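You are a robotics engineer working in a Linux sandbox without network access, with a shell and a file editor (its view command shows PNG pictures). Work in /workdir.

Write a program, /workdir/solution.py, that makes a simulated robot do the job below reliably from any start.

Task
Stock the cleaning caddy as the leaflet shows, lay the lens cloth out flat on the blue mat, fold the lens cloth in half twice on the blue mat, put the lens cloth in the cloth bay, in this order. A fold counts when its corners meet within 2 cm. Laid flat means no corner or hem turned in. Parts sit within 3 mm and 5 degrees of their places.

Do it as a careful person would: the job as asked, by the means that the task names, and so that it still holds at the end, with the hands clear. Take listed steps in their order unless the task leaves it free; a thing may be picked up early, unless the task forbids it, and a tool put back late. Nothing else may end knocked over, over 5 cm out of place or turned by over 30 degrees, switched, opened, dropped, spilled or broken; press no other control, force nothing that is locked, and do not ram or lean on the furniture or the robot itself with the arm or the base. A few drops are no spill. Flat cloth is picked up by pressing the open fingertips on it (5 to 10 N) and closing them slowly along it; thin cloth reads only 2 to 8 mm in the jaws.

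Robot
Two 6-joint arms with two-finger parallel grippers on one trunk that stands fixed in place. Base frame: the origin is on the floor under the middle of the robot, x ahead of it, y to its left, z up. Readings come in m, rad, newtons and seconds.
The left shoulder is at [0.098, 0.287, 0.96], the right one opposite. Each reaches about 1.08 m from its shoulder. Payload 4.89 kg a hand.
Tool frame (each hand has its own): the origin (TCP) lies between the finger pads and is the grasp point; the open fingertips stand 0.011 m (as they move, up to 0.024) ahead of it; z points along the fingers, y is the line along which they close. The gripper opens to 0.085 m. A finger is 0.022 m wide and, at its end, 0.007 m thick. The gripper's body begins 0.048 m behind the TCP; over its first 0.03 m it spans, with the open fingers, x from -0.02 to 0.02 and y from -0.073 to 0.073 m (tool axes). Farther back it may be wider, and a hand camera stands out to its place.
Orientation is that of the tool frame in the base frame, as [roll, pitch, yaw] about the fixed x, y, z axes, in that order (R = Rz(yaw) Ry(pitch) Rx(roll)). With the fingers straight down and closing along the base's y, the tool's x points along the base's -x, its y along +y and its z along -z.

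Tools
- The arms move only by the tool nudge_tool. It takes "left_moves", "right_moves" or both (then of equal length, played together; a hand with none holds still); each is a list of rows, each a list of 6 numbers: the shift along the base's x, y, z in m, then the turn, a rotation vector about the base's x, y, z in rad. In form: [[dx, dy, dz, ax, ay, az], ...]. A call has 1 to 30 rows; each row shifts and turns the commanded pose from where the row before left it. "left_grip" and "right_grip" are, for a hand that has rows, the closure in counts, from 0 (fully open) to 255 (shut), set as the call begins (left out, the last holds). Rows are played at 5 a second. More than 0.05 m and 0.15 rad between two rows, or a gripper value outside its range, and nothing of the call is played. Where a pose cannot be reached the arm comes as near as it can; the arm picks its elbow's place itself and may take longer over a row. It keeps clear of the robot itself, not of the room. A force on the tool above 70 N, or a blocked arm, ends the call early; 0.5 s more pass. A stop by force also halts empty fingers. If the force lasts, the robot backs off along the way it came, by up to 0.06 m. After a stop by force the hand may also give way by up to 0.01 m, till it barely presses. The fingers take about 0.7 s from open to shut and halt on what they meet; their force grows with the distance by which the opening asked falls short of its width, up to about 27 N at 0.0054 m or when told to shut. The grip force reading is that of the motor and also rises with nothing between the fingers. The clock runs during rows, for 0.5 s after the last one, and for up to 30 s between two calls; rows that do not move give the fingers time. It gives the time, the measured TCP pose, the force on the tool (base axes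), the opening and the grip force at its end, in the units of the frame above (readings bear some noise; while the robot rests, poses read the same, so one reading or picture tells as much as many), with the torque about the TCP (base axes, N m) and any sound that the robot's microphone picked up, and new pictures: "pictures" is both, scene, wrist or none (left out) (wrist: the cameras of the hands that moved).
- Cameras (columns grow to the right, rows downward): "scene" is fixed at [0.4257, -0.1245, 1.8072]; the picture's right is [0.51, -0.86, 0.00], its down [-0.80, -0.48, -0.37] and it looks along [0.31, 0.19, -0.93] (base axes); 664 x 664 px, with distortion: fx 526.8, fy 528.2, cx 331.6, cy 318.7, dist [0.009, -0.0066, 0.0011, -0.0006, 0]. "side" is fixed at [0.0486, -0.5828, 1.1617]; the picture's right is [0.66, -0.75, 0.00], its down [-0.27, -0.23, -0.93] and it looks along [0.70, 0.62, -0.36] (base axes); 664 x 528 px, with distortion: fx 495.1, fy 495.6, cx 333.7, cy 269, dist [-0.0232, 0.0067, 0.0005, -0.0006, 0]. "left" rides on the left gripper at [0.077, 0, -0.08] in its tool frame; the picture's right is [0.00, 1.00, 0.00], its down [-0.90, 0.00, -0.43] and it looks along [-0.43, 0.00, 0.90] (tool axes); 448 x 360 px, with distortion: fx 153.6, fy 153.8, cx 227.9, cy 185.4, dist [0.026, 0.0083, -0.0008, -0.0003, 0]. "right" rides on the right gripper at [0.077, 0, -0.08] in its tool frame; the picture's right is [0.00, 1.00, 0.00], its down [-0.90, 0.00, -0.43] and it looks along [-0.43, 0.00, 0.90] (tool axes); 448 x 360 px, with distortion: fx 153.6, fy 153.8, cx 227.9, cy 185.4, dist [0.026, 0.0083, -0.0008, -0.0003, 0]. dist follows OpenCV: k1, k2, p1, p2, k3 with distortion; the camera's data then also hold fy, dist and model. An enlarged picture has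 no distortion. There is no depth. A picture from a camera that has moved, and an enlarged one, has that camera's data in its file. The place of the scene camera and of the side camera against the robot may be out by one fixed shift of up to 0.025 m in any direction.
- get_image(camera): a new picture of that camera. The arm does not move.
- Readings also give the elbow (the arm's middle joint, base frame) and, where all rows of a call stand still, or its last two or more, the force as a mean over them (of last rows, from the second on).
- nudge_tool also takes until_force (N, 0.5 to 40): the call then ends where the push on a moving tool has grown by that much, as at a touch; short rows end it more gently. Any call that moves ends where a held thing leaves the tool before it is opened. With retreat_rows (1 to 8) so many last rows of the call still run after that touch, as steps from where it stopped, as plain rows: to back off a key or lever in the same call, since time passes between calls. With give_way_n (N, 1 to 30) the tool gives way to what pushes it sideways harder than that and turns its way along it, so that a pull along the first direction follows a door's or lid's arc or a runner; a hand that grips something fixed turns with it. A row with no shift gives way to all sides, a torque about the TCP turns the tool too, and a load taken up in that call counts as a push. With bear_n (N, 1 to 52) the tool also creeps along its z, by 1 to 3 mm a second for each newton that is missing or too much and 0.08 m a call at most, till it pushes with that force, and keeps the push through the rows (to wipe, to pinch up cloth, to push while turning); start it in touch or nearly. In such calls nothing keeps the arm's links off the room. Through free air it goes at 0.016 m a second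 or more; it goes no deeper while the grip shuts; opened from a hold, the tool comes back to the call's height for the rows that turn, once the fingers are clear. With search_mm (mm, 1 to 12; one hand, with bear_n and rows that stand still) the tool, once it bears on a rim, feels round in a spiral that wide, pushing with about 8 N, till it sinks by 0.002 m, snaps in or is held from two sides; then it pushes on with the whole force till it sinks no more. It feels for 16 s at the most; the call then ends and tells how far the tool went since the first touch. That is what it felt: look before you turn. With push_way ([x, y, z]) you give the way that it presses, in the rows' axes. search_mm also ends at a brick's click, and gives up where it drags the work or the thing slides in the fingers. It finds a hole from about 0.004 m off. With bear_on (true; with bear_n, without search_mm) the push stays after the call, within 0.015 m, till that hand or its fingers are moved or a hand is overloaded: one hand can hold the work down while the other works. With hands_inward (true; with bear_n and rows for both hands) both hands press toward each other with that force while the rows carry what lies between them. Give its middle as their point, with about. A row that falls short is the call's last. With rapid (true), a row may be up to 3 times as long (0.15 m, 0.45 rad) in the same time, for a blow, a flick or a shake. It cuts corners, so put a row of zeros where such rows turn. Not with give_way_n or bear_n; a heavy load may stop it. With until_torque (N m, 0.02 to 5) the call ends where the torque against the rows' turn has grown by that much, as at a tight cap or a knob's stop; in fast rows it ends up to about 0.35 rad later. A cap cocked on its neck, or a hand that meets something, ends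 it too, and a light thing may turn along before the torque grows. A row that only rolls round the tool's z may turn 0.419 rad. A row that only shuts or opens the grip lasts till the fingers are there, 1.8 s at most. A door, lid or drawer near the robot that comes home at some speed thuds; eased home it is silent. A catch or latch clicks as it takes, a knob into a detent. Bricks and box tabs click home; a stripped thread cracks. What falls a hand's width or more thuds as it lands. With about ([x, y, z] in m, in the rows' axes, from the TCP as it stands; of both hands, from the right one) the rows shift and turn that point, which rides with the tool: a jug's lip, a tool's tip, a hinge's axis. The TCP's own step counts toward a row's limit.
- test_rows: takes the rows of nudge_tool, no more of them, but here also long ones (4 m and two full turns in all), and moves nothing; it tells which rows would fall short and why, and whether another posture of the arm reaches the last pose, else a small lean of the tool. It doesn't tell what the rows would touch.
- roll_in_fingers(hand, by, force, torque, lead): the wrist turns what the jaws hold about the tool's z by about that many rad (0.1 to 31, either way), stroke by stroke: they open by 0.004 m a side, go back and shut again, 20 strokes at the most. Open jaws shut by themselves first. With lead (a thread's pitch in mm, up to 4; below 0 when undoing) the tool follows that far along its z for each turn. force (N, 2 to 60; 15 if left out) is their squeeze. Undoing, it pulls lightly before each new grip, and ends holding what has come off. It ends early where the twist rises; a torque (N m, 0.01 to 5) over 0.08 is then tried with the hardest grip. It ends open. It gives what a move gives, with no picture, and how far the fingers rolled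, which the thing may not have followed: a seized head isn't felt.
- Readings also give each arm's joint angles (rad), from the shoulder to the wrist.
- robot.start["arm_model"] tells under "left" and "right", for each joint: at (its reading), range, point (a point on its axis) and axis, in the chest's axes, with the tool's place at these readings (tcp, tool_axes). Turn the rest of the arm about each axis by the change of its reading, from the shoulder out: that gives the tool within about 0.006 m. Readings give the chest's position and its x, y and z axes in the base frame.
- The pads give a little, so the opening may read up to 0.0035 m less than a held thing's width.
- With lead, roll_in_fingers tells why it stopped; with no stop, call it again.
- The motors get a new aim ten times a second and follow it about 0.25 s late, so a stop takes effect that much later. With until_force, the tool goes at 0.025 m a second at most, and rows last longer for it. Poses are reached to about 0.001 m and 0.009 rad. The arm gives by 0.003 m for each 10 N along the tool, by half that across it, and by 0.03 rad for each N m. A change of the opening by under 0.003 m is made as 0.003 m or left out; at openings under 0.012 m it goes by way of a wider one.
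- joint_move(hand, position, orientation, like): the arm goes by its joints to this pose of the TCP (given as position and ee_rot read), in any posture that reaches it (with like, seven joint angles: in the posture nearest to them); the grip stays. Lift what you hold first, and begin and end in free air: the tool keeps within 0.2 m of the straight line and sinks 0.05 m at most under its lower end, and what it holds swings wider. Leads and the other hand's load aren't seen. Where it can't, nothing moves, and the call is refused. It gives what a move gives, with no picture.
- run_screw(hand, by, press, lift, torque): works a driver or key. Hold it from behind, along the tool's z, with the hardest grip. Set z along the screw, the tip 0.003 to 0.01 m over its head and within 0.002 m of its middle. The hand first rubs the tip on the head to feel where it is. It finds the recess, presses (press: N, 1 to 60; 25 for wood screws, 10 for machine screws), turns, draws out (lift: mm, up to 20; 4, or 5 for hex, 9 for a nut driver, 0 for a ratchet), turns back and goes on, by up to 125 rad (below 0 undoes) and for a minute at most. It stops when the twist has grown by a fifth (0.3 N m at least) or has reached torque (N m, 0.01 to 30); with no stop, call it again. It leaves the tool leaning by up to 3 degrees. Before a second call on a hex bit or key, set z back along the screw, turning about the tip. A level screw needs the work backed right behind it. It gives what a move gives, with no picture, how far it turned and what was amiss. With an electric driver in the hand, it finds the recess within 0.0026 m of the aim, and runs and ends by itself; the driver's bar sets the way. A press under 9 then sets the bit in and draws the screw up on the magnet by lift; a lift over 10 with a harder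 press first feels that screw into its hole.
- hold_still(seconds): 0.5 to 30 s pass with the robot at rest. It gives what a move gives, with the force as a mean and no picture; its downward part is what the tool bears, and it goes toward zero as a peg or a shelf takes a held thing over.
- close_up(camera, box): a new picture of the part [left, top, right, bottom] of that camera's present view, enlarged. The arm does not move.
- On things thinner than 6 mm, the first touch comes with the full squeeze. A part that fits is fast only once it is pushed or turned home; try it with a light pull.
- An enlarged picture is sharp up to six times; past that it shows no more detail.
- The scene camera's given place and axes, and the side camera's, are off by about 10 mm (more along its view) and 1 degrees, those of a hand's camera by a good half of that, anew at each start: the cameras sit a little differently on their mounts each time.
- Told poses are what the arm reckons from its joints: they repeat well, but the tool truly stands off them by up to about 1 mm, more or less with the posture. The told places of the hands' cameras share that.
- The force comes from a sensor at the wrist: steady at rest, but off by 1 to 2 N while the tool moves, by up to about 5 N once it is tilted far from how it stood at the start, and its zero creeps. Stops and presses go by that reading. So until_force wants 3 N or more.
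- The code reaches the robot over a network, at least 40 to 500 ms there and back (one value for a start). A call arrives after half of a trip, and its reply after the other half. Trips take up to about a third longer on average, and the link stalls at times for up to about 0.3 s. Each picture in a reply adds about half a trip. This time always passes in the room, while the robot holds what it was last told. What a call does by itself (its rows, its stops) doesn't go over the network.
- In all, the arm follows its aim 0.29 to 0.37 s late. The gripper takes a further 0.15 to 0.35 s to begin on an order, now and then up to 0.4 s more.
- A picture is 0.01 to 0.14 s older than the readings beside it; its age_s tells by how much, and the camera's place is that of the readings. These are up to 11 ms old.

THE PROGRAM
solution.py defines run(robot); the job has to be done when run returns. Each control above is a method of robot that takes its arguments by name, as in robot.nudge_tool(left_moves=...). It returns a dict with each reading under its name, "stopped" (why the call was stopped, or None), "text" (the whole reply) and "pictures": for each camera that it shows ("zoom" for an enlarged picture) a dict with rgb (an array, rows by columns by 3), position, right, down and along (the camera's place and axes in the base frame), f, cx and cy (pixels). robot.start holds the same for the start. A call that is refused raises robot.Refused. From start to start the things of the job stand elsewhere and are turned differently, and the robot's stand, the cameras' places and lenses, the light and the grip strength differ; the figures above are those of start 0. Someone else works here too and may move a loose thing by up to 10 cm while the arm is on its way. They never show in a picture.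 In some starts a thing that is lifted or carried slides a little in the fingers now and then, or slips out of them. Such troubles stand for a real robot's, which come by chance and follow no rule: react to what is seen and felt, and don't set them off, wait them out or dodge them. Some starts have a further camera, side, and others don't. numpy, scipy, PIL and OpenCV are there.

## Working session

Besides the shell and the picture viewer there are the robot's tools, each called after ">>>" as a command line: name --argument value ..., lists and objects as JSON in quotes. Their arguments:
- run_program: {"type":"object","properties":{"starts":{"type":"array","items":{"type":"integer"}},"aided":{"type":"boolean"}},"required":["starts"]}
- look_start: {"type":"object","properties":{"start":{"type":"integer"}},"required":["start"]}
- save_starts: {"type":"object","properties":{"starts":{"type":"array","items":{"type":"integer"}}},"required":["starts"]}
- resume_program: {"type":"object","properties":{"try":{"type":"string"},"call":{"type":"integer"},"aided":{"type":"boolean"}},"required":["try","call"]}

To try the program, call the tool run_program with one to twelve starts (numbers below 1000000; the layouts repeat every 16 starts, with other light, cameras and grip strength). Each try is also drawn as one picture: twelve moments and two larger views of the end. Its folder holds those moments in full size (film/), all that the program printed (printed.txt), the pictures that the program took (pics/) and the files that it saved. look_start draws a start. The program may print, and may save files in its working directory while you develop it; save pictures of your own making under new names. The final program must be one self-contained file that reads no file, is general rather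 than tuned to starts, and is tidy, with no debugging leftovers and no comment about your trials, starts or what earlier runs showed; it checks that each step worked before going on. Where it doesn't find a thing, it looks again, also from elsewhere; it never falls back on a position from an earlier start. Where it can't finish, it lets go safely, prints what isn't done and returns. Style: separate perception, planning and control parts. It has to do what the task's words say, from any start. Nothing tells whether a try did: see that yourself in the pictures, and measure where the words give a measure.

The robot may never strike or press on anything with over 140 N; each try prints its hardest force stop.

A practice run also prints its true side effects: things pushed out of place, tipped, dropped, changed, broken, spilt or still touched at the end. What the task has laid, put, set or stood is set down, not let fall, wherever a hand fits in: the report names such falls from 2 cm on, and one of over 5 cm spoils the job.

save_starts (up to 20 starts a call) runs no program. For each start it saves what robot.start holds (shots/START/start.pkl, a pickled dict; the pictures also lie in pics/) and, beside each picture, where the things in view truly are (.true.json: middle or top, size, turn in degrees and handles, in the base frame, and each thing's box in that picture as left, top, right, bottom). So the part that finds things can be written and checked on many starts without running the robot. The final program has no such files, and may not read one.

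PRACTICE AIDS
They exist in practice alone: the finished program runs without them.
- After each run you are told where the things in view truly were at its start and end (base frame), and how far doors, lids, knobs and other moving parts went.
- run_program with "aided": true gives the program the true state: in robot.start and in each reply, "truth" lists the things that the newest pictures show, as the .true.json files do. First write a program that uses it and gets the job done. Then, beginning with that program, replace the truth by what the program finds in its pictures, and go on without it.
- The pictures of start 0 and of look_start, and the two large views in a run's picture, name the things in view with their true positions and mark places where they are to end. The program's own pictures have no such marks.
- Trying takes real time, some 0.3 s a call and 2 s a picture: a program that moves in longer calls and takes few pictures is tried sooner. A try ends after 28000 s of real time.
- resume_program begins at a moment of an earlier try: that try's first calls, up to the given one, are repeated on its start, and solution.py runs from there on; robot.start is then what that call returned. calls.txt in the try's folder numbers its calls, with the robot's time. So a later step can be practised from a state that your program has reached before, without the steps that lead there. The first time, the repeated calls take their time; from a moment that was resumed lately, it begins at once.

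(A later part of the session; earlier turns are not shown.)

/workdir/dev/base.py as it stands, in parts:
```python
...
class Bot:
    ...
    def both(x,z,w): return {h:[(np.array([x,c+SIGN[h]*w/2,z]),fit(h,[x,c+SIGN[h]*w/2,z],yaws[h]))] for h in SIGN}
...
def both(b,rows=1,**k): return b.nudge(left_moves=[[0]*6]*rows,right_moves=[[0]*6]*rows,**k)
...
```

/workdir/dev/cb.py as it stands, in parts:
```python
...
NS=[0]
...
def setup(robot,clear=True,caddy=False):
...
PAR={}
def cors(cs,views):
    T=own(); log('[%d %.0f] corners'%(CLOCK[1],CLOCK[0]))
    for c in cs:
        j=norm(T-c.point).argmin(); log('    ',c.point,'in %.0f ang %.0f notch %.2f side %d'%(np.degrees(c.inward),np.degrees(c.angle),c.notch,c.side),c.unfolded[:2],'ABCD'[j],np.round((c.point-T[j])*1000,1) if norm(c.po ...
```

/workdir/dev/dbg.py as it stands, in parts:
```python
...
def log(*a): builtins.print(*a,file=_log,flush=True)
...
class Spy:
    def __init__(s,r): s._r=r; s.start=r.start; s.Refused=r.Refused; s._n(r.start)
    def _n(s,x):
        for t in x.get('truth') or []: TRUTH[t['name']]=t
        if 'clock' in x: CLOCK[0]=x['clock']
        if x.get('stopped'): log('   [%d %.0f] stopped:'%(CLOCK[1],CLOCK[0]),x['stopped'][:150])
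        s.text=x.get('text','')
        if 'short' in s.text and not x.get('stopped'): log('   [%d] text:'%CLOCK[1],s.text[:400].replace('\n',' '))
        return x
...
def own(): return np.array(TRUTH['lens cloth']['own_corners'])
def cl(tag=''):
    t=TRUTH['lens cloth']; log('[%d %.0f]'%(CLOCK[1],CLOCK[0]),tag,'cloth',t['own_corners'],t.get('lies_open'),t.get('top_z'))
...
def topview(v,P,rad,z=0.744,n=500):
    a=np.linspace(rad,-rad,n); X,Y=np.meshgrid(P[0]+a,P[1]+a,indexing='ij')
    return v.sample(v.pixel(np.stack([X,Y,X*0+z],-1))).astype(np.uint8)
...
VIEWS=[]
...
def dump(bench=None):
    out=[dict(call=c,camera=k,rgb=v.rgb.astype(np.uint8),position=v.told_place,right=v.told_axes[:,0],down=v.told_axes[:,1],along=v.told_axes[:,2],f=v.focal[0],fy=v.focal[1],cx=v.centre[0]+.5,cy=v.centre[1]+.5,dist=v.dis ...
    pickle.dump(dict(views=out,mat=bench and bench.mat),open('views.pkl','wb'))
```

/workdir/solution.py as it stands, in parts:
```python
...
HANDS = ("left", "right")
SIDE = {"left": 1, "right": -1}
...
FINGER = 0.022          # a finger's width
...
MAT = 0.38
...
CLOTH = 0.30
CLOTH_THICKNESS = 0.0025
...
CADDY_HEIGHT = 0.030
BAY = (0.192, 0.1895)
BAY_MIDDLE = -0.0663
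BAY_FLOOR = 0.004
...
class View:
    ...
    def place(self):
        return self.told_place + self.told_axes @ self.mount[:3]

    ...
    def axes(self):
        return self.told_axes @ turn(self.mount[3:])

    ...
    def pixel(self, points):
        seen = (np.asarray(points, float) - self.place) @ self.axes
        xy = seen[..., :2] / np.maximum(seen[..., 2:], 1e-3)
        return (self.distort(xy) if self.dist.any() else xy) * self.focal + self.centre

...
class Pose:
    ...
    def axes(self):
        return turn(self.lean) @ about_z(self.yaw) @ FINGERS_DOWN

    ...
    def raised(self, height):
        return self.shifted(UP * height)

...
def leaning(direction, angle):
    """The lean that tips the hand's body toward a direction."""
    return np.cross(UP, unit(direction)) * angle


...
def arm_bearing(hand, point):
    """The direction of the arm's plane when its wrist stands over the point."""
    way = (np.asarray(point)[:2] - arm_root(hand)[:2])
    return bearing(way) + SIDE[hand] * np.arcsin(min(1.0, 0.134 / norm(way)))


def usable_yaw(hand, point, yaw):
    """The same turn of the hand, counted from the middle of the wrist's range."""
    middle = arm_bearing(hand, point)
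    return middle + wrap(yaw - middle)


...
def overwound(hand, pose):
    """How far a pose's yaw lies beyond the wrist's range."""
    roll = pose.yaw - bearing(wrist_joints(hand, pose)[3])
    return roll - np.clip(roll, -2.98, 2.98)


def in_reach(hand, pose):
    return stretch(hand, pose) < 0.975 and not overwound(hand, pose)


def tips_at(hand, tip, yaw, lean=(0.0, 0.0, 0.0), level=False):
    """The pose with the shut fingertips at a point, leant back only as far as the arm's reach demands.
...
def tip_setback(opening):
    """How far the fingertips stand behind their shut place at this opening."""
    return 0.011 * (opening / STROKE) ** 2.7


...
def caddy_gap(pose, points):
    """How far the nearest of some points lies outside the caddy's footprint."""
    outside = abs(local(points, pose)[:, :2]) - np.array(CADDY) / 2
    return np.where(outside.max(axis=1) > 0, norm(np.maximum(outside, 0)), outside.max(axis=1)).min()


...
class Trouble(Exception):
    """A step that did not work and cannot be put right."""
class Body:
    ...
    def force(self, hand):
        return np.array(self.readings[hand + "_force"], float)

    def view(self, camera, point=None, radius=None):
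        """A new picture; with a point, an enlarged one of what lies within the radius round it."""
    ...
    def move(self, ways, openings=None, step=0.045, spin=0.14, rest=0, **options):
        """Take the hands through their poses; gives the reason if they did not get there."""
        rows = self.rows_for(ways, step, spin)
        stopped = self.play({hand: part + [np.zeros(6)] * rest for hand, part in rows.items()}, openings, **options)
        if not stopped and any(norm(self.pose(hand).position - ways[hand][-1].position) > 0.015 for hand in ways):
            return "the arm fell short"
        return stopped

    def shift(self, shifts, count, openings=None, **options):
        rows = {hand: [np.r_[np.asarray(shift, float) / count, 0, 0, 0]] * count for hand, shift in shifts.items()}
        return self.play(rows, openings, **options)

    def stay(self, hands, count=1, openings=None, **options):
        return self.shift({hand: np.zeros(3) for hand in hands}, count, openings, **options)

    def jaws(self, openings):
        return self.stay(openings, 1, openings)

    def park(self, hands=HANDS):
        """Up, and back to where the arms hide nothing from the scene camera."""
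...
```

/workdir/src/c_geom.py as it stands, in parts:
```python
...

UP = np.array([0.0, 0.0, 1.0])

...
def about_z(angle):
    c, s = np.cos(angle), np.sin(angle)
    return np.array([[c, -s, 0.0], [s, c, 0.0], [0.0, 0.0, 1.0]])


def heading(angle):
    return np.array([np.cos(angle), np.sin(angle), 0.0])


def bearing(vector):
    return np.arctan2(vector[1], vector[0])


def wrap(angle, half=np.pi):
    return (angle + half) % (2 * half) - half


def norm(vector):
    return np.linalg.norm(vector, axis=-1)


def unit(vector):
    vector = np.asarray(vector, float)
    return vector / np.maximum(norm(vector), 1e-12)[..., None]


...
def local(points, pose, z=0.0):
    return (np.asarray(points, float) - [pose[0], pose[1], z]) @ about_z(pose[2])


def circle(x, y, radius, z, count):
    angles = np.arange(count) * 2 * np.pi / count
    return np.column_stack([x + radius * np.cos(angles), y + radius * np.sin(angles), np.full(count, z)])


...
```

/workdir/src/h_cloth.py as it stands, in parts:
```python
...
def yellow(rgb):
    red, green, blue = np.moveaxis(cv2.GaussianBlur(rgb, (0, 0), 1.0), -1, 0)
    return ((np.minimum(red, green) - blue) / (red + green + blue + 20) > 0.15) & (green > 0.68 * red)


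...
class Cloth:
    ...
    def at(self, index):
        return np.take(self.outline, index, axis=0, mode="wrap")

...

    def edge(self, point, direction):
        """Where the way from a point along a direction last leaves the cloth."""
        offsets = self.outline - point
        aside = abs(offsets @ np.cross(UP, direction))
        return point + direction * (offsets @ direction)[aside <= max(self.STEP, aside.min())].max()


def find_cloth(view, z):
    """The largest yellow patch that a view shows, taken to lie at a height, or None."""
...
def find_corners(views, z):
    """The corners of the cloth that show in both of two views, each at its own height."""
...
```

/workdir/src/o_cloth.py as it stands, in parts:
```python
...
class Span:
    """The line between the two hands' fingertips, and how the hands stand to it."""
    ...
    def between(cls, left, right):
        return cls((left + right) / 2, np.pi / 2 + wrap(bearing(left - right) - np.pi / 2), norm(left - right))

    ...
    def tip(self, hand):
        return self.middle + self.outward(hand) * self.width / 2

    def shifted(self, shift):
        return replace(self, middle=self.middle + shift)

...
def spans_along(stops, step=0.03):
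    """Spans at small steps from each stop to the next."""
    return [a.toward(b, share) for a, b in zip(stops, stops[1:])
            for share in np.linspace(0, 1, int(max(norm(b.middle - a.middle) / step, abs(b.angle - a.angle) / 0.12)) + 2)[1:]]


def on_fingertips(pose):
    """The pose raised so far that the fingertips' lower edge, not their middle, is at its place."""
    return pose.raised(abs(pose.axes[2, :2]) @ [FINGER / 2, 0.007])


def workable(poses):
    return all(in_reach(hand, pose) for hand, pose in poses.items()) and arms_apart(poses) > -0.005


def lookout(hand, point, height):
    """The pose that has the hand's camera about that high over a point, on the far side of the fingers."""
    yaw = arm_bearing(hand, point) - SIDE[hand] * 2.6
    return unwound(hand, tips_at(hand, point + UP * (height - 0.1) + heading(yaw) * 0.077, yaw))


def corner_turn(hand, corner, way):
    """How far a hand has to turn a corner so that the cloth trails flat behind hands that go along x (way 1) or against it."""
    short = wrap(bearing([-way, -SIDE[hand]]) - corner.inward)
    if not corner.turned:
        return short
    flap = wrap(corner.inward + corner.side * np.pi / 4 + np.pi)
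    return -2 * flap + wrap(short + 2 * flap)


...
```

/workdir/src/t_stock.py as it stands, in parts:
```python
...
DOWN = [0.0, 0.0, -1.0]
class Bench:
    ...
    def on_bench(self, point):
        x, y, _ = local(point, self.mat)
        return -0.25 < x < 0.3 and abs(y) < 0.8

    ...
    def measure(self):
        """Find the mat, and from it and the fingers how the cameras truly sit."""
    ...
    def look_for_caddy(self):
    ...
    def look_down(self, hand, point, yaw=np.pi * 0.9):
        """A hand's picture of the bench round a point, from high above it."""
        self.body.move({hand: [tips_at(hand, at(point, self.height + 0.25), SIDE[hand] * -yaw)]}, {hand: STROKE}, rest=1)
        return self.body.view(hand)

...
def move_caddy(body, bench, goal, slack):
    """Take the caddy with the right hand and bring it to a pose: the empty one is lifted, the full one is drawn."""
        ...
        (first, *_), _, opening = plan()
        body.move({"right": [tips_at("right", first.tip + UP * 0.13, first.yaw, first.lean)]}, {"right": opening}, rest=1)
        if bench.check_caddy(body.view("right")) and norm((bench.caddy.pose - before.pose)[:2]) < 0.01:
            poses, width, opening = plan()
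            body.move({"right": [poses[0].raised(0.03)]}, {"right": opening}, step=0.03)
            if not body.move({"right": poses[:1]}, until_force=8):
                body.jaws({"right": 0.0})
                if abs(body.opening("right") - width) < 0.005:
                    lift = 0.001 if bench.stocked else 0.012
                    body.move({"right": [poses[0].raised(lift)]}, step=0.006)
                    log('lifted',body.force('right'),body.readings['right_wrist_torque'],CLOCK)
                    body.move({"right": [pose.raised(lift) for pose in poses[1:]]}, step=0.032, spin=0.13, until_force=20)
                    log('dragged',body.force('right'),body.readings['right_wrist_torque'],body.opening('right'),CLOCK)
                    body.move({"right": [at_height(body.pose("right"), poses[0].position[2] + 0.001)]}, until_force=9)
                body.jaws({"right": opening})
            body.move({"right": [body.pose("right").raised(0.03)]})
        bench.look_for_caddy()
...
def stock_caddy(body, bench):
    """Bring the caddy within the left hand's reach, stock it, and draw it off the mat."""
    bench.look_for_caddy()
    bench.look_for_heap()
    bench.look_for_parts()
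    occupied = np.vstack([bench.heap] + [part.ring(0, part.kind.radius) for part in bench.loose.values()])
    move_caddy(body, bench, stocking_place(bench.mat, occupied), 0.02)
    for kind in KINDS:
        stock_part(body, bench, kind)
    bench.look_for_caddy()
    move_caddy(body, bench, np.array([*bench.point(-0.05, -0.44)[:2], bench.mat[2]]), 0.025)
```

```bash
cd /workdir && python3 - <<'E'
s=open('src/h_cloth.py').read()
s=s.replace('''    def edge(self, point, direction):''','''    def side(self, direction):
        """The side that faces a direction."""
        return max(self.sides, key=lambda side: side.mean(axis=0) @ direction)

    def bulge(self, direction):
        """How far the middle of that side stands out from the line between its corners."""
        side = self.side(direction)
        return (side[len(side) // 2] - (side[0] + side[-1]) / 2) @ direction

    @cached_property
    def size(self):
        """The short and the long side of the smallest rectangle round it."""
        return np.sort(cv2.minAreaRect(self.outline[:, :2].astype(np.float32))[1])

    @property
    def flat(self):
        return self.spread > 0.9 and len(self.folds) < 300 and min(norm(side[0] - side[-1]) for side in self.sides) > 0.275

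    def folded(self, times):
        """Whether the outline is that of the cloth folded in half so many times."""
        excess = self.size - CLOTH / np.array([2, times])
        return -0.02 < excess.min() and excess.max() < 0.026 and self.spread * CLOTH ** 2 > 0.8 * self.size.prod()

    def unmoved(self, view, point):
        """Whether another view shows the cloth's edge near a point at the same place."""
        inward = np.cross(UP, unit(np.roll(self.outline, -3, axis=0) - np.roll(self.outline, 3, axis=0)))
        near, seen = norm(self.outline - point) < 0.06, yellow(view.rgb)
        inner, outer = (np.clip(view.pixel((self.outline + offset * inward)[near]), 0, view.size - 1).astype(int) for offset in (0.012, -0.015))
        log('   unmoved %.2f %.2f'%(seen[inner[:, 1], inner[:, 0]].mean(), seen[outer[:, 1], outer[:, 0]].mean()))
        return seen[inner[:, 1], inner[:, 0]].mean() - seen[outer[:, 1], outer[:, 0]].mean() > 0.25

    def edge(self, point, direction):''')
open('src/h_cloth.py','w').write(s)
s=open('src/c_geom.py').read()
s=s.replace('UP = np.array([0.0, 0.0, 1.0])','AHEAD, LEFT, UP = np.eye(3)')
open('src/c_geom.py','w').write(s)
s=open('src/o_cloth.py').read()
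s=s[:s.index('def corner_turn')]+'''def corner_turn(hand, corner):
    """How far a hand has to turn a corner so that the cloth trails flat behind hands that go away from the robot."""
    short = wrap(bearing([-1, -SIDE[hand]]) - corner.inward)
    if not corner.turned:
        return short
    flap = wrap(corner.inward + corner.side * np.pi / 4 + np.pi)
    return -2 * flap + wrap(short + 2 * flap)


def corner_grip(hand, corner, depth):
    """The pose in which the jaws close across a corner, up to a depth, with room in the wrist's range to turn it after."""
    inward, winding = heading(corner.inward), corner_turn(hand, corner)
    poses = [tips_at(hand, corner.point + inward * 0.012, usable_yaw(hand, corner.point, corner.inward + half), level=True)
             for half in (0, np.pi)]
    pose = min(poses, key=lambda pose: 9 * (not in_reach(hand, pose)) + abs(pose.yaw + SIDE[hand] * 1.2)
               + 9 * abs(overwound(hand, replace(pose, yaw=pose.yaw + winding))))
    for _ in range(3):
        edge = pose.axes[:, 0] * np.sign(pose.axes[:, 0] @ inward) * FINGER / 2
        pose = tips_at(hand, corner.point + inward * depth - edge + UP * min(edge[2], 0), pose.yaw, level=True)
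    return pose


def trail(direction, length, height, drag=0.0):
    """The way that lays down what hangs by that length: shifts from its end, each with the share of the hand's last tilt."""
    return [(UP * up - direction * back, share) for back, up, share in
            ((length + 0.02 + drag, length + 0.03, 0), (length + 0.01 + 0.8 * drag, length, 0), (length, length - 0.03, 0),
             (0.045, 0.037, 1), (0.005, height + 0.01, 1), (0, height, 1))]


def side_axes(side):
    """The directions along a side of the cloth, counter-clockwise, and across it into the cloth."""
    along = unit(side[-len(side) // 6] - side[len(side) // 6])
    return along, np.cross(UP, along)


def hem_span(cloth):
    """Where to take a cloth that lies nearly flat: at both ends of its best hem within reach."""
    spans = []
    for direction in (-AHEAD, LEFT, -LEFT):
        side = cloth.side(direction)
        along, inward = side_axes(side)
        ends = [cloth.edge(end + way * 0.03 + inward * 0.02, -way) + way * 0.014 for end, way in ((side[0], along), (side[-1], -along))]
        span = Span.between(*(cloth.edge(end, -inward) + inward * 0.008 for end in ends))
        folds = sum((norm(cloth.folds - end) < 0.04).sum() for end in ends)
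        spans.append((span.width - 0.0002 * folds - 0.02 * abs(direction[1]) - (not workable(span.poses(level=True))), span))
    return max(spans, key=lambda scored: scored[0])[1]


def first_crease(cloth):
    """Where to pinch the flat cloth for its first fold: just inside the middles of the two side hems."""
    tips = []
    for hand in HANDS:
        side = cloth.side(SIDE[hand] * LEFT)
        near, far = sorted((side[0], side[-1]), key=lambda end: end[0])
        inward = np.cross(UP, unit(side[-1] - side[0]))
        middle = near + unit(far - near) * (max(norm(far - near) / 2, 0.147) + PAR['bias'][hand])
        tips.append(cloth.edge(middle + inward * 0.03, -inward) + inward * 0.016)
    return Span.between(*tips)


def second_crease(cloth, hems):
    """Where to pinch for the second fold, with the open hems toward the left (1) or the right (-1).

    The hand at the hems leans outward and bears on the strip of the lower layer that stands out, so that it takes both layers.
    """
    opened, creased = cloth.side(hems * LEFT), cloth.side(-hems * LEFT)
    outward = np.cross(unit(0.7 * (opened[-1] - opened[0]) + 0.3 * (creased[0] - creased[-1])), UP)
    middle = (opened[0] + opened[-1]) / 2 + AHEAD * PAR['shift2']
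    outward = about_z(hems * PAR['skew2']) @ outward
    hem, crease = cloth.edge(middle, outward), cloth.edge(middle, -outward)
    inset = np.clip(norm(hem - crease) - 0.145, 0.003, 0.009)
    log('   inset %.4f'%inset,'outward',outward)
    tips = hem - outward * (inset + FINGER / 2), crease + outward * PAR['far_in']
    return replace(Span.between(*tips[::hems]), splay=np.array([0.35, PAR['splay_o']])[::hems])


def crease_scoop(cloth, floor, opening):
    """The span in which the hands, leant toward the robot, have both ends of the last crease between their fingers."""
    side, tilt = cloth.side(-AHEAD), PAR['th']
    along, inward = side_axes(side)
    middle = cloth.edge(side.mean(axis=0), -inward) + inward * 0.02
    ends = [cloth.edge(cloth.edge(middle, way) - way * 0.016, -inward) for way in (-along, along)]
    height = floor + (opening / 2 + 0.007) * np.sin(tilt) + 0.0005
    return replace(Span.between(*(at(end + inward * (PAR['ins'] + opening / 2 * np.cos(tilt)), height) for end in ends)), tilt=-tilt)
'''
open('src/o_cloth.py','w').write(s)
open('src/u_cloth.py','w').write('''
# ---------------------------------------------------------------- the job: handling the cloth

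def look_at_cloth(bench, layers=1):
    """The cloth as the scene camera shows it; if it does not, as a hand's camera does."""
    body, z = bench.body, bench.mat[3] + layers * CLOTH_THICKNESS
    for _ in range(2):
        rough = find_cloth(body.view("scene"), z)
        cloth = rough and find_cloth(body.view("scene", rough.middle, 0.27), z)
        if cloth:
            return cloth
    for hand in HANDS:
        cloth = None if holds(body, hand) else find_cloth(bench.look_down(hand, bench.point(-0.1, 0.3 * SIDE[hand])), z)
        if cloth and bench.on_bench(cloth.middle):
            return cloth
    raise Trouble("the lens cloth was not found")


def survey_cloth(bench, layers=1):
    bench.body.park()
    cloth = look_at_cloth(bench, layers); shot(bench,cloth)
    return cloth


def sight_corners(bench, hand, point, radius):
    """The cloth's corners round a point, from two looks of a hand's camera."""
    body, views = bench.body, []
    point, height = at(point, bench.height + 0.01), 0.13 + 0.9 * radius
    for side in (1, -1):
        aside = side * SIDE[hand] * 0.25 * height * heading(arm_bearing(hand, point) + np.pi / 2)
        body.move({hand: [lookout(hand, point - aside, height)]}, {hand: 0.04}, rest=1)
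        views.append(body.view(hand, point, radius))
    corners=find_corners(views, point[2]); cors(corners,views); return corners


def holds(body, hand):
    return 0.001 < body.opening(hand) < 0.015


def both_hold(body):
    return all(holds(body, hand) for hand in HANDS)


def come_over(body, poses, opening):
    return body.move({hand: [tips_at(hand, pose.tip + UP * 0.09, pose.yaw, pose.lean), pose.raised(0.025)]
                      for hand, pose in poses.items()}, dict.fromkeys(poses, opening), rest=1)


def pinch(body, poses, opening):
    """Press the open fingertips on the cloth and close them along it."""
    body.move({hand: [pose.raised(0.003 - tip_setback(opening))] for hand, pose in poses.items()},
              dict.fromkeys(poses, opening), step=0.02)
    body.stay(poses, 5, bear_n=7, push_way=DOWN)
    body.stay(poses, 2, dict.fromkeys(poses, 0.0), bear_n=7, push_way=DOWN)
    log('pinch',[body.opening(hand) for hand in poses])
    return all(holds(body, hand) for hand in poses)


def pinch_span(body, cloth, span, opening):
    """Pinch the cloth with both hands, if it still lies where it was seen."""
    poses = {hand: on_fingertips(pose) for hand, pose in span.poses(level=True).items()}
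    log('span',span.middle,'%.2f %.3f'%(span.angle,span.width),workable(poses),[p.lean[:2] for p in poses.values()])
    if not workable(poses) or come_over(body, poses, opening) or not cloth.unmoved(body.view("left"), span.tip("left")):
        return False
    if pinch(body, poses, opening):
        return True
    let_go(body, HANDS)
    return False


def take_corner(bench, hand, corner):
    """Close the jaws across a corner, a little lower each time, so that they catch the top layer alone."""
    body = bench.body
    depth, first, least = PAR['corner'][hand]
    pose = corner_grip(hand, corner, depth)
    if come_over(body, {hand: pose}, 0.04):
        return False
    room = 2 * pose.tip[2] - on_fingertips(pose).tip[2] - bench.floor(corner.point)
    for drop in np.arange(first, min(first + 0.008, room), 0.0012):
        body.move({hand: [pose.raised(-drop)]}, {hand: 0.04}, step=0.015, rest=1)
        body.jaws({hand: 0.02})
        body.jaws({hand: 0.0})
        log('   squeeze',hand,'%.4f'%drop,body.tip(hand),body.opening(hand))
        if body.opening(hand) > least:
            break
        body.jaws({hand: 0.04})
    else:
        body.move({hand: [pose.raised(0.01)]}, {hand: 0.03})
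        pinch(body, {hand: corner_grip(hand, corner, 0.024).raised(CLOTH_THICKNESS - room)}, 0.03)
    body.move({hand: [pose.raised(0.02)]}, step=0.015)
    return holds(body, hand)


def span_now(body):
    span = Span.between(*map(body.tip, HANDS))
    return replace(span, twists=np.array([body.pose(hand).yaw - span.angle for hand in HANDS]))


def follow(body, stops, step=0.03):
    """Take the cloth through some spans; tells whether both hands still have it."""
    poses = [span.poses() for span in spans_along(stops, step)]
    stopped = body.move({hand: [both[hand] for both in poses] for hand in HANDS}, step=1.2 * step)
    if stopped: log('follow',stopped[:60])
    return not stopped and both_hold(body)


def draw_taut(body, span, most):
    """Part the hands till the cloth pulls at them; gives the span a little short of that."""
    count = int(min(30, (most - span.width) / 0.003))
    if count > 0:
        body.shift({hand: span.outward(hand) * 0.0015 * count for hand in HANDS}, count, until_force=4)
    log('taut %.3f'%span_now(body).width,[body.opening(h) for h in HANDS]); cl('hang')
    return replace(span, width=span_now(body).width - 0.006)


def hang(body, span, length, angle):
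    """Lift the pinched cloth till it hangs free and taut, with the hands' line turned to an angle; None if that fails."""
    now = span_now(body)
    span = replace(now, width=now.width - 0.003, splay=span.splay)
    top = replace(span.shifted(UP * (length + 0.03)), angle=angle)
    if follow(body, [span, span.shifted(UP * (length + 0.02)), top], 0.025):
        return draw_taut(body, top, span.width + 0.025)
    return None


def lay_down(body, top, end, direction, length, height, drag=0.0):
    """From where the cloth hangs, draw it over the mat to the span's end place."""
    way = [replace(end.shifted(shift), tilt=share * end.tilt) for shift, share in trail(direction, length, height, drag)]
    if not both_hold(body) or not follow(body, [top, *way[:-1]]):
        return False
    body.move({hand: [on_fingertips(pose)] for hand, pose in way[-1].poses().items()}, step=0.01)
    return True


def let_go(body, hands, away=np.zeros(3), opening=0.035):
    body.stay(hands, 2, dict.fromkeys(hands, opening))
    poses = {hand: body.pose(hand) for hand in hands}
    body.move({hand: [pose.shifted(away * 0.015 + UP * 0.025), tips_at(hand, pose.tip + UP * 0.09, pose.yaw, pose.lean)]
               for hand, pose in poses.items()}, step=0.025)


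def trail_out(bench, hand):
    """Let the cloth hang from one hand and draw it out over the mat to the left, still holding it."""
    body, end = bench.body, bench.point(-0.07, 0.25 + 0.05 * SIDE[hand])
    body.park([other for other in HANDS if other != hand])
    now = body.pose(hand)
    yaw = -SIDE[hand] * np.pi / 2
    way = [tips_at(hand, end + shift, yaw, leaning(SIDE[hand] * LEFT, 0.8 * share)) for shift, share in trail(LEFT, 0.41, 0.02)]
    body.move({hand: [tips_at(hand, at(now.tip, way[0].tip[2]), now.yaw), way[0]]}, step=0.035, rest=4)
    body.move({hand: way[1:]}, step=0.03)


def put_cloth_down(bench):
    """Lay whatever still hangs from the hands on the mat, and let go."""
    body = bench.body
    if both_hold(body):
        span = span_now(body)
        low = replace(span, middle=bench.point(-0.05, 0, 0.025), angle=np.pi / 2)
        follow(body, [span, span.shifted(UP * 0.05), replace(low, middle=at(low.middle, span.middle[2] + 0.05)), low])
    held = [hand for hand in HANDS if holds(body, hand)]
    if len(held) == 1:
        trail_out(bench, *held)
    if held:
        let_go(body, held)


# ---------------------------------------------------------------- the job: laying the cloth flat

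def take_first_corner(bench, point, radius, rank):
    """The left hand takes the corner round a point that ranks highest; gives it, or None."""
    rough = max(sight_corners(bench, "left", point, radius), key=rank, default=None)
    close = rough and [corner for corner in sight_corners(bench, "left", rough.point, 0.05) if norm(corner.point - rough.point) < 0.015]
    if not close:
        return None
    corner = replace(rough, point=at(close[0].point, (close[0].point[2] + rough.point[2]) / 2), inward=close[0].inward)
    return corner if take_corner(bench, "left", corner) else None


def turn_back(body, corner):
    """Draw the flap that the left hand holds back over its fold, which bares the next corner."""
    now = body.pose("left")
    start, way = at(now.tip, corner.point[2]), corner.unfolded
    body.move({"left": [tips_at("left", start + way * share + UP * height, now.yaw, leaning(way, lean))
                        for share, height, lean in ((0.4, 0.06, 0.35), (0.8, 0.04, 0.7), (1.15, 0.012, 0.9))]}, step=0.02)


def take_next_corner(bench, cloth, distance, notch):
    """The right hand takes the corner about that far from the left hand, with at least that notch; gives it, or None."""
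    held = bench.body.tip("left")

    def best(corners):
        corners = [corner for corner in corners if abs(norm(corner.point - held) - distance) < 0.035 and corner.notch >= notch]
        return max(corners, key=lambda corner: min(corner.notch, 1) - corner.angle - 10 * abs(norm(corner.point - held) - distance), default=None)

    cors([cloth.corner(index) for index in cloth.tips],None)
    rough = best(map(cloth.corner, cloth.tips))
    corner = rough and (best(sight_corners(bench, "right", rough.point, 0.07)) or best(sight_corners(bench, "right", rough.point, 0.1)))
    return corner if corner and take_corner(bench, "right", corner) else None


def lay_by_corners(bench, corners):
    """Lift the cloth by the two corners in the hands, untwisting it, and lay it on the mat from the near edge on."""
    body, span = bench.body, span_now(bench.body)
    yaws = np.array([body.pose(hand).yaw + corner_turn(hand, corner) for hand, corner in zip(HANDS, corners)])
    top = Span(bench.point(-0.12, 0, CLOTH + 0.033), np.pi / 2, 0.255, yaws - np.pi / 2)
    if follow(body, [span, replace(span.shifted(UP * 0.08), width=min(span.width, top.width)), top]):
        top = draw_taut(body, top, CLOTH)
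        if lay_down(body, top, replace(top, middle=bench.point(0.128, 0, CLOTH_THICKNESS)), AHEAD, 0.29, 0.004):
            let_go(body, HANDS, AHEAD)


def open_heap(bench, cloth):
    """Get two neighbouring corners of a heap into the hands and lay the cloth out by them."""
    body, second = bench.body, None
    first = take_first_corner(bench, cloth.middle, 0.19, lambda corner: min(corner.notch, 1) + 50 * corner.point[2])
    if first and first.turned and norm(first.unfolded) < 0.2 and not PAR.pop('skip',0):
        turn_back(body, first)
        second = holds(body, "left") and take_next_corner(bench, look_at_cloth(bench), 0.22, 0.45)
    for _ in range(4):
        if second or not holds(body, "left"):
            break
        trail_out(bench, "left")
        cloth = look_at_cloth(bench); shot(bench,cloth)
        tail = max(cloth.outline, key=lambda point: norm(point - body.tip("left")))
        log('tail',tail,norm(tail - body.tip("left")))
        if norm(tail - body.tip("left")) > 0.375:
            first = replace(first, inward=-np.pi / 2, notch=0.0)
            second = take_next_corner(bench, cloth, 0.275, -np.inf)
        else:
            let_go(body, ["left"], LEFT)
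            first = take_first_corner(bench, tail, 0.07, lambda corner: -norm(corner.point - tail))
    if second and both_hold(body):
        lay_by_corners(bench, (first, second))


def lay_again(bench, cloth):
    """Take a cloth that lies nearly flat by one hem and lay it anew, from the far edge on."""
    body, span = bench.body, hem_span(cloth)
    top = pinch_span(body, cloth, span, 0.045) and hang(body, span, 0.29, np.pi / 2)
    if top and lay_down(body, top, replace(top, middle=bench.point(-0.125, 0, CLOTH_THICKNESS), tilt=-0.8), -AHEAD, 0.28, 0.004):
        let_go(body, HANDS, -AHEAD, 0.03)


def on_mat(bench, cloth):
    return abs(local(cloth.outline, bench.mat)[:, :2]).max() < MAT / 2 + 0.002


def lay_flat(bench):
    for _ in range(7):
        cloth = survey_cloth(bench)
        if cloth.flat and on_mat(bench, cloth) and not PAR.pop('again',0):
            return cloth
        (lay_again if cloth.spread > 0.7 else open_heap)(bench, cloth)
        put_cloth_down(bench)
    raise Trouble("the lens cloth does not lie flat")


# ---------------------------------------------------------------- the job: folding the cloth and putting it away

def fold_once(bench, cloth, hems):
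    """Lift the cloth by its middle line and lay it down doubled, with the open hems toward the left (1) or the right (-1)."""
    body, span, way = bench.body, first_crease(cloth), -hems * LEFT
    top = pinch_span(body, cloth, span, PAR['w1']) and hang(body, span, 0.13, np.pi - 0.06)
    end = top and replace(top, middle=bench.point(-0.02, -0.05 - 0.09 * hems, CLOTH_THICKNESS), tilt=-hems * PAR['t1'])
    if top and lay_down(body, top, end, way, 0.13, 0.012, PAR['drag1']):
        let_go(body, HANDS, way)


def fold_again(bench, cloth, hems):
    """The same across the first fold; the cloth ends on the mat's left half with its new crease toward the robot."""
    body, span = bench.body, second_crease(cloth, hems)
    top = pinch_span(body, cloth, span, PAR['w2']) and hang(body, span, 0.13, np.pi / 2)
    end = top and replace(top, middle=bench.point(-0.13, 0.085, CLOTH_THICKNESS), tilt=-PAR['t2'])
    if top and lay_down(body, top, end, -AHEAD, 0.13, 0.014, PAR['drag2']):
        let_go(body, HANDS, -AHEAD)


def fold_twice(bench):
    """Lay the cloth flat and fold it. A fold that did not get going is tried again; after a bad one it is laid flat anew."""
    for _ in range(3):
        cloth = lay_flat(bench)
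        hems = 1 if cloth.bulge(-AHEAD) > cloth.bulge(AHEAD) else -1
        for _ in range(5):
            if cloth.flat:
                fold_once(bench, cloth, hems)
            elif cloth.folded(1) and on_mat(bench, cloth):
                fold_again(bench, cloth, hems)
            else:
                break
            put_cloth_down(bench)
            cloth = survey_cloth(bench)
        if cloth.folded(2) and on_mat(bench, cloth):
            return
    raise Trouble("the lens cloth is not folded twice")


def scoop_up(bench, cloth):
    """Take both ends of the last crease from the side and lift the folded cloth till it hangs; gives the span, or None."""
    body, opening = bench.body, PAR['w3']
    span = crease_scoop(cloth, bench.mat[3], opening)
    before = span.shifted(-span.ahead * 0.035).poses()
    if come_over(body, before, opening) or not cloth.unmoved(body.view("left"), span.tip("left")):
        return None
    body.move({hand: [before[hand], pose] for hand, pose in span.poses().items()}, step=0.01, rest=1)
    body.jaws(dict.fromkeys(HANDS, opening / 2))
    body.jaws(dict.fromkeys(HANDS, 0.0))
    log('scooped',[body.opening(h) for h in HANDS])
    if not both_hold(body):
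        let_go(body, HANDS, -AHEAD)
        return None
    span = replace(span_now(body), tilt=span.tilt)
    top = replace(span, middle=at(span.middle + span.ahead * 0.11, bench.mat[3] + 0.2), tilt=0.0)
    way = [span, replace(span.shifted(span.ahead * 0.03 + UP * 0.06), tilt=span.tilt / 2), top]
    return top if follow(body, way, 0.025) else None


def lay_in_bay(bench, top):
    """Lower the hanging cloth's hems into the bay at the wells' side and lay it toward the far wall."""
    body, caddy = bench.body, bench.caddy
    way = unit(caddy.point(0, -1) - caddy.point(0, 0))
    floor = caddy.point(0, BAY_MIDDLE, CADDY_HEIGHT - BAY_FLOOR - CLOTH_THICKNESS)
    end = replace(top, middle=floor + way * PAR['end3'], angle=bearing(way) % (2 * np.pi) - np.pi / 2, tilt=-PAR['t3'])
    over = replace(end, middle=at(floor - way * 0.05, top.middle[2]), tilt=0.0)
    inside = replace(over, middle=at(over.middle, floor[2] + 0.16))
    if follow(body, [top, over, inside], 0.025) and lay_down(body, inside, end, way, 0.13, 0.014):
        log('bay',[body.force(h) for h in HANDS])
        let_go(body, HANDS, opening=0.028)


def in_bay(caddy, cloth):
    beyond = abs(local(cloth.outline, caddy.pose)[:, :2] - [0, BAY_MIDDLE]) - np.array(BAY) / 2
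    log('beyond',beyond.max(0))
    return beyond.max() < 0.008


def put_away(bench):
    """Draw the caddy beside the folded cloth, where both hands reach its bay, and lay the cloth in."""
    body = bench.body
    bench.look_for_caddy()
    move_caddy(body, bench, np.array([*bench.point(-0.045, -0.13)[:2], bench.mat[2] - np.pi / 2]), 0.02)
    for _ in range(3):
        cloth = survey_cloth(bench, 3)
        bench.look_for_caddy()
        if in_bay(bench.caddy, cloth):
            return
        top = cloth.folded(2) and caddy_gap(bench.caddy.pose, cloth.outline) > 0 and scoop_up(bench, cloth)
        if top:
            lay_in_bay(bench, top)
        put_cloth_down(bench)
    raise Trouble("the lens cloth is not in its bay")
''')
s=open('src/t_stock.py').read()
s=s.replace("move_caddy(body, bench, np.array([*bench.point(-0.05, -0.44)[:2], bench.mat[2]]), 0.025)\n","move_caddy(body, bench, np.array([*bench.point(-0.04, -0.4)[:2], bench.mat[2] - np.pi / 2]), 0.025)")
s=s.replace("lift = 0.001 if bench.stocked else 0.012","lift = 0.012 if not bench.stocked else 0.001 if bench.floor(before.point(0, 0)) > bench.height else 0.006")
open('src/t_stock.py','w').write(s)
s=open('dev/cb.py').read()
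s+='''
def shot(bench,c):
    v=VIEWS[-1][2]; T=own(); NS[0]+=1
    tag='r1' if c.spread>0.7 else 'f1' if c.folded(1) else ('f2' if bench.caddy is None or caddy_gap(bench.caddy.pose,c.middle[None])>0 else 're') if c.folded(2) else 'x'
    cl(tag); log('   spread %.3f'%c.spread,'chords',np.array([norm(s[0]-s[-1]) for s in c.sides]),'size',c.size,'folds',len(c.folds),'gaps',np.round([norm(T[i]-T[j])*1000 for i,j in ((0,3),(1,2),(0,1),(2,3),(0,2),(1,3))]),'bulge %.3f %.3f'%(c.bulge(-AHEAD),c.bulge(AHEAD)))
    M=c.middle; r=0.24 if c.size[1]>0.2 else 0.13; im=topview(v,M,r).copy()
    for j,k in enumerate(T): cv2.circle(im,(int((M[1]+r-k[1])*250/r),int((M[0]+r-k[0])*250/r)),4,((255,0,0),(0,160,0),(0,0,0),(255,0,255))[j],1)
    cv2.imwrite('t%d%s.png'%(NS[0],tag),im[:,:,::-1])
'''
open('dev/cb.py','w').write(s)
E
cat > dev/e26.py <<'E'
BASE=dict(corner={'left':(0.019,0.003,0.0016),'right':(0.012,0.006,0.001)},bias={'left':0.005,'right':0.002},w1=0.05,t1=0.0,drag1=0.04,
  shift2=0.0,skew2=0.0,far_in=0.016,splay_o=0.0,w2=0.04,t2=0.4,drag2=0.02,th=0.8,ins=0.02,w3=0.035,end3=0.055,t3=0.3)
VAR={14:dict(),30:dict(t1=0.6,far_in=0.011),46:dict(w1=0.04,splay_o=0.3,far_in=0.013,t2=0.7),62:dict(w1=0.035,t1=0.6,w2=0.032,drag2=0.05),
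     1:dict(drag1=0.0,w2=0.032,splay_o=0.3,far_in=0.013),17:dict(t1=0.6,drag1=0.07,far_in=0.011,t2=0.7,t3=0),2:dict(w1=0.04,drag2=0.05,t2=0,th=0.6),18:dict(w1=0.035,t1=0.3,w2=0.035,far_in=0.011,splay_o=0.3,th=0.95,w3=0.03),
     12:dict(again=1,w1=0.04),28:dict(again=1,t1=0.6),11:dict(skip=1),5:dict(skip=1,w1=0.04)}
def run(robot):
    b,bench,n=setup(robot); PAR.update(BASE); PAR.update(VAR[n]); log(VAR[n])
    try:
        bench.measure(); bench.look_for_caddy()
        move_caddy(b, bench, np.array([*bench.point(-0.04, -0.4)[:2], bench.mat[2] - np.pi / 2]), 0.025)
        def limit(v):
            if CLOCK[0]>420: raise Trouble('time')
        Spy.limit=staticmethod(limit)
        fold_twice(bench); put_away(bench)
    except Trouble as e: log('TROUBLE',e)
    finally: dump(bench)
E
python3 - <<'E'
s=open('/workdir/dev/dbg.py').read()
s=s.replace("        if x.get('stopped'): log('   [%d %.0f] stopped:'%(CLOCK[1],CLOCK[0]),x['stopped'][:150])","        if x.get('stopped') and 'as much as was asked' not in x['stopped']: log('   [%d %.0f] stopped:'%(CLOCK[1],CLOCK[0]),x['stopped'][:100])\n        s.limit(x)")
s=s.replace("    def _n(s,x):","    limit=staticmethod(lambda x:0)\n    def _n(s,x):")
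open('/workdir/dev/dbg.py','w').write(s)
E
./build.sh dev/dbg.py dev/cb.py dev/e26.py && python3 -m pyflakes solution.py 2>/dev/null | head; python3 -c "import ast;ast.parse(open('solution.py').read())"
```

```text
(no output)
```

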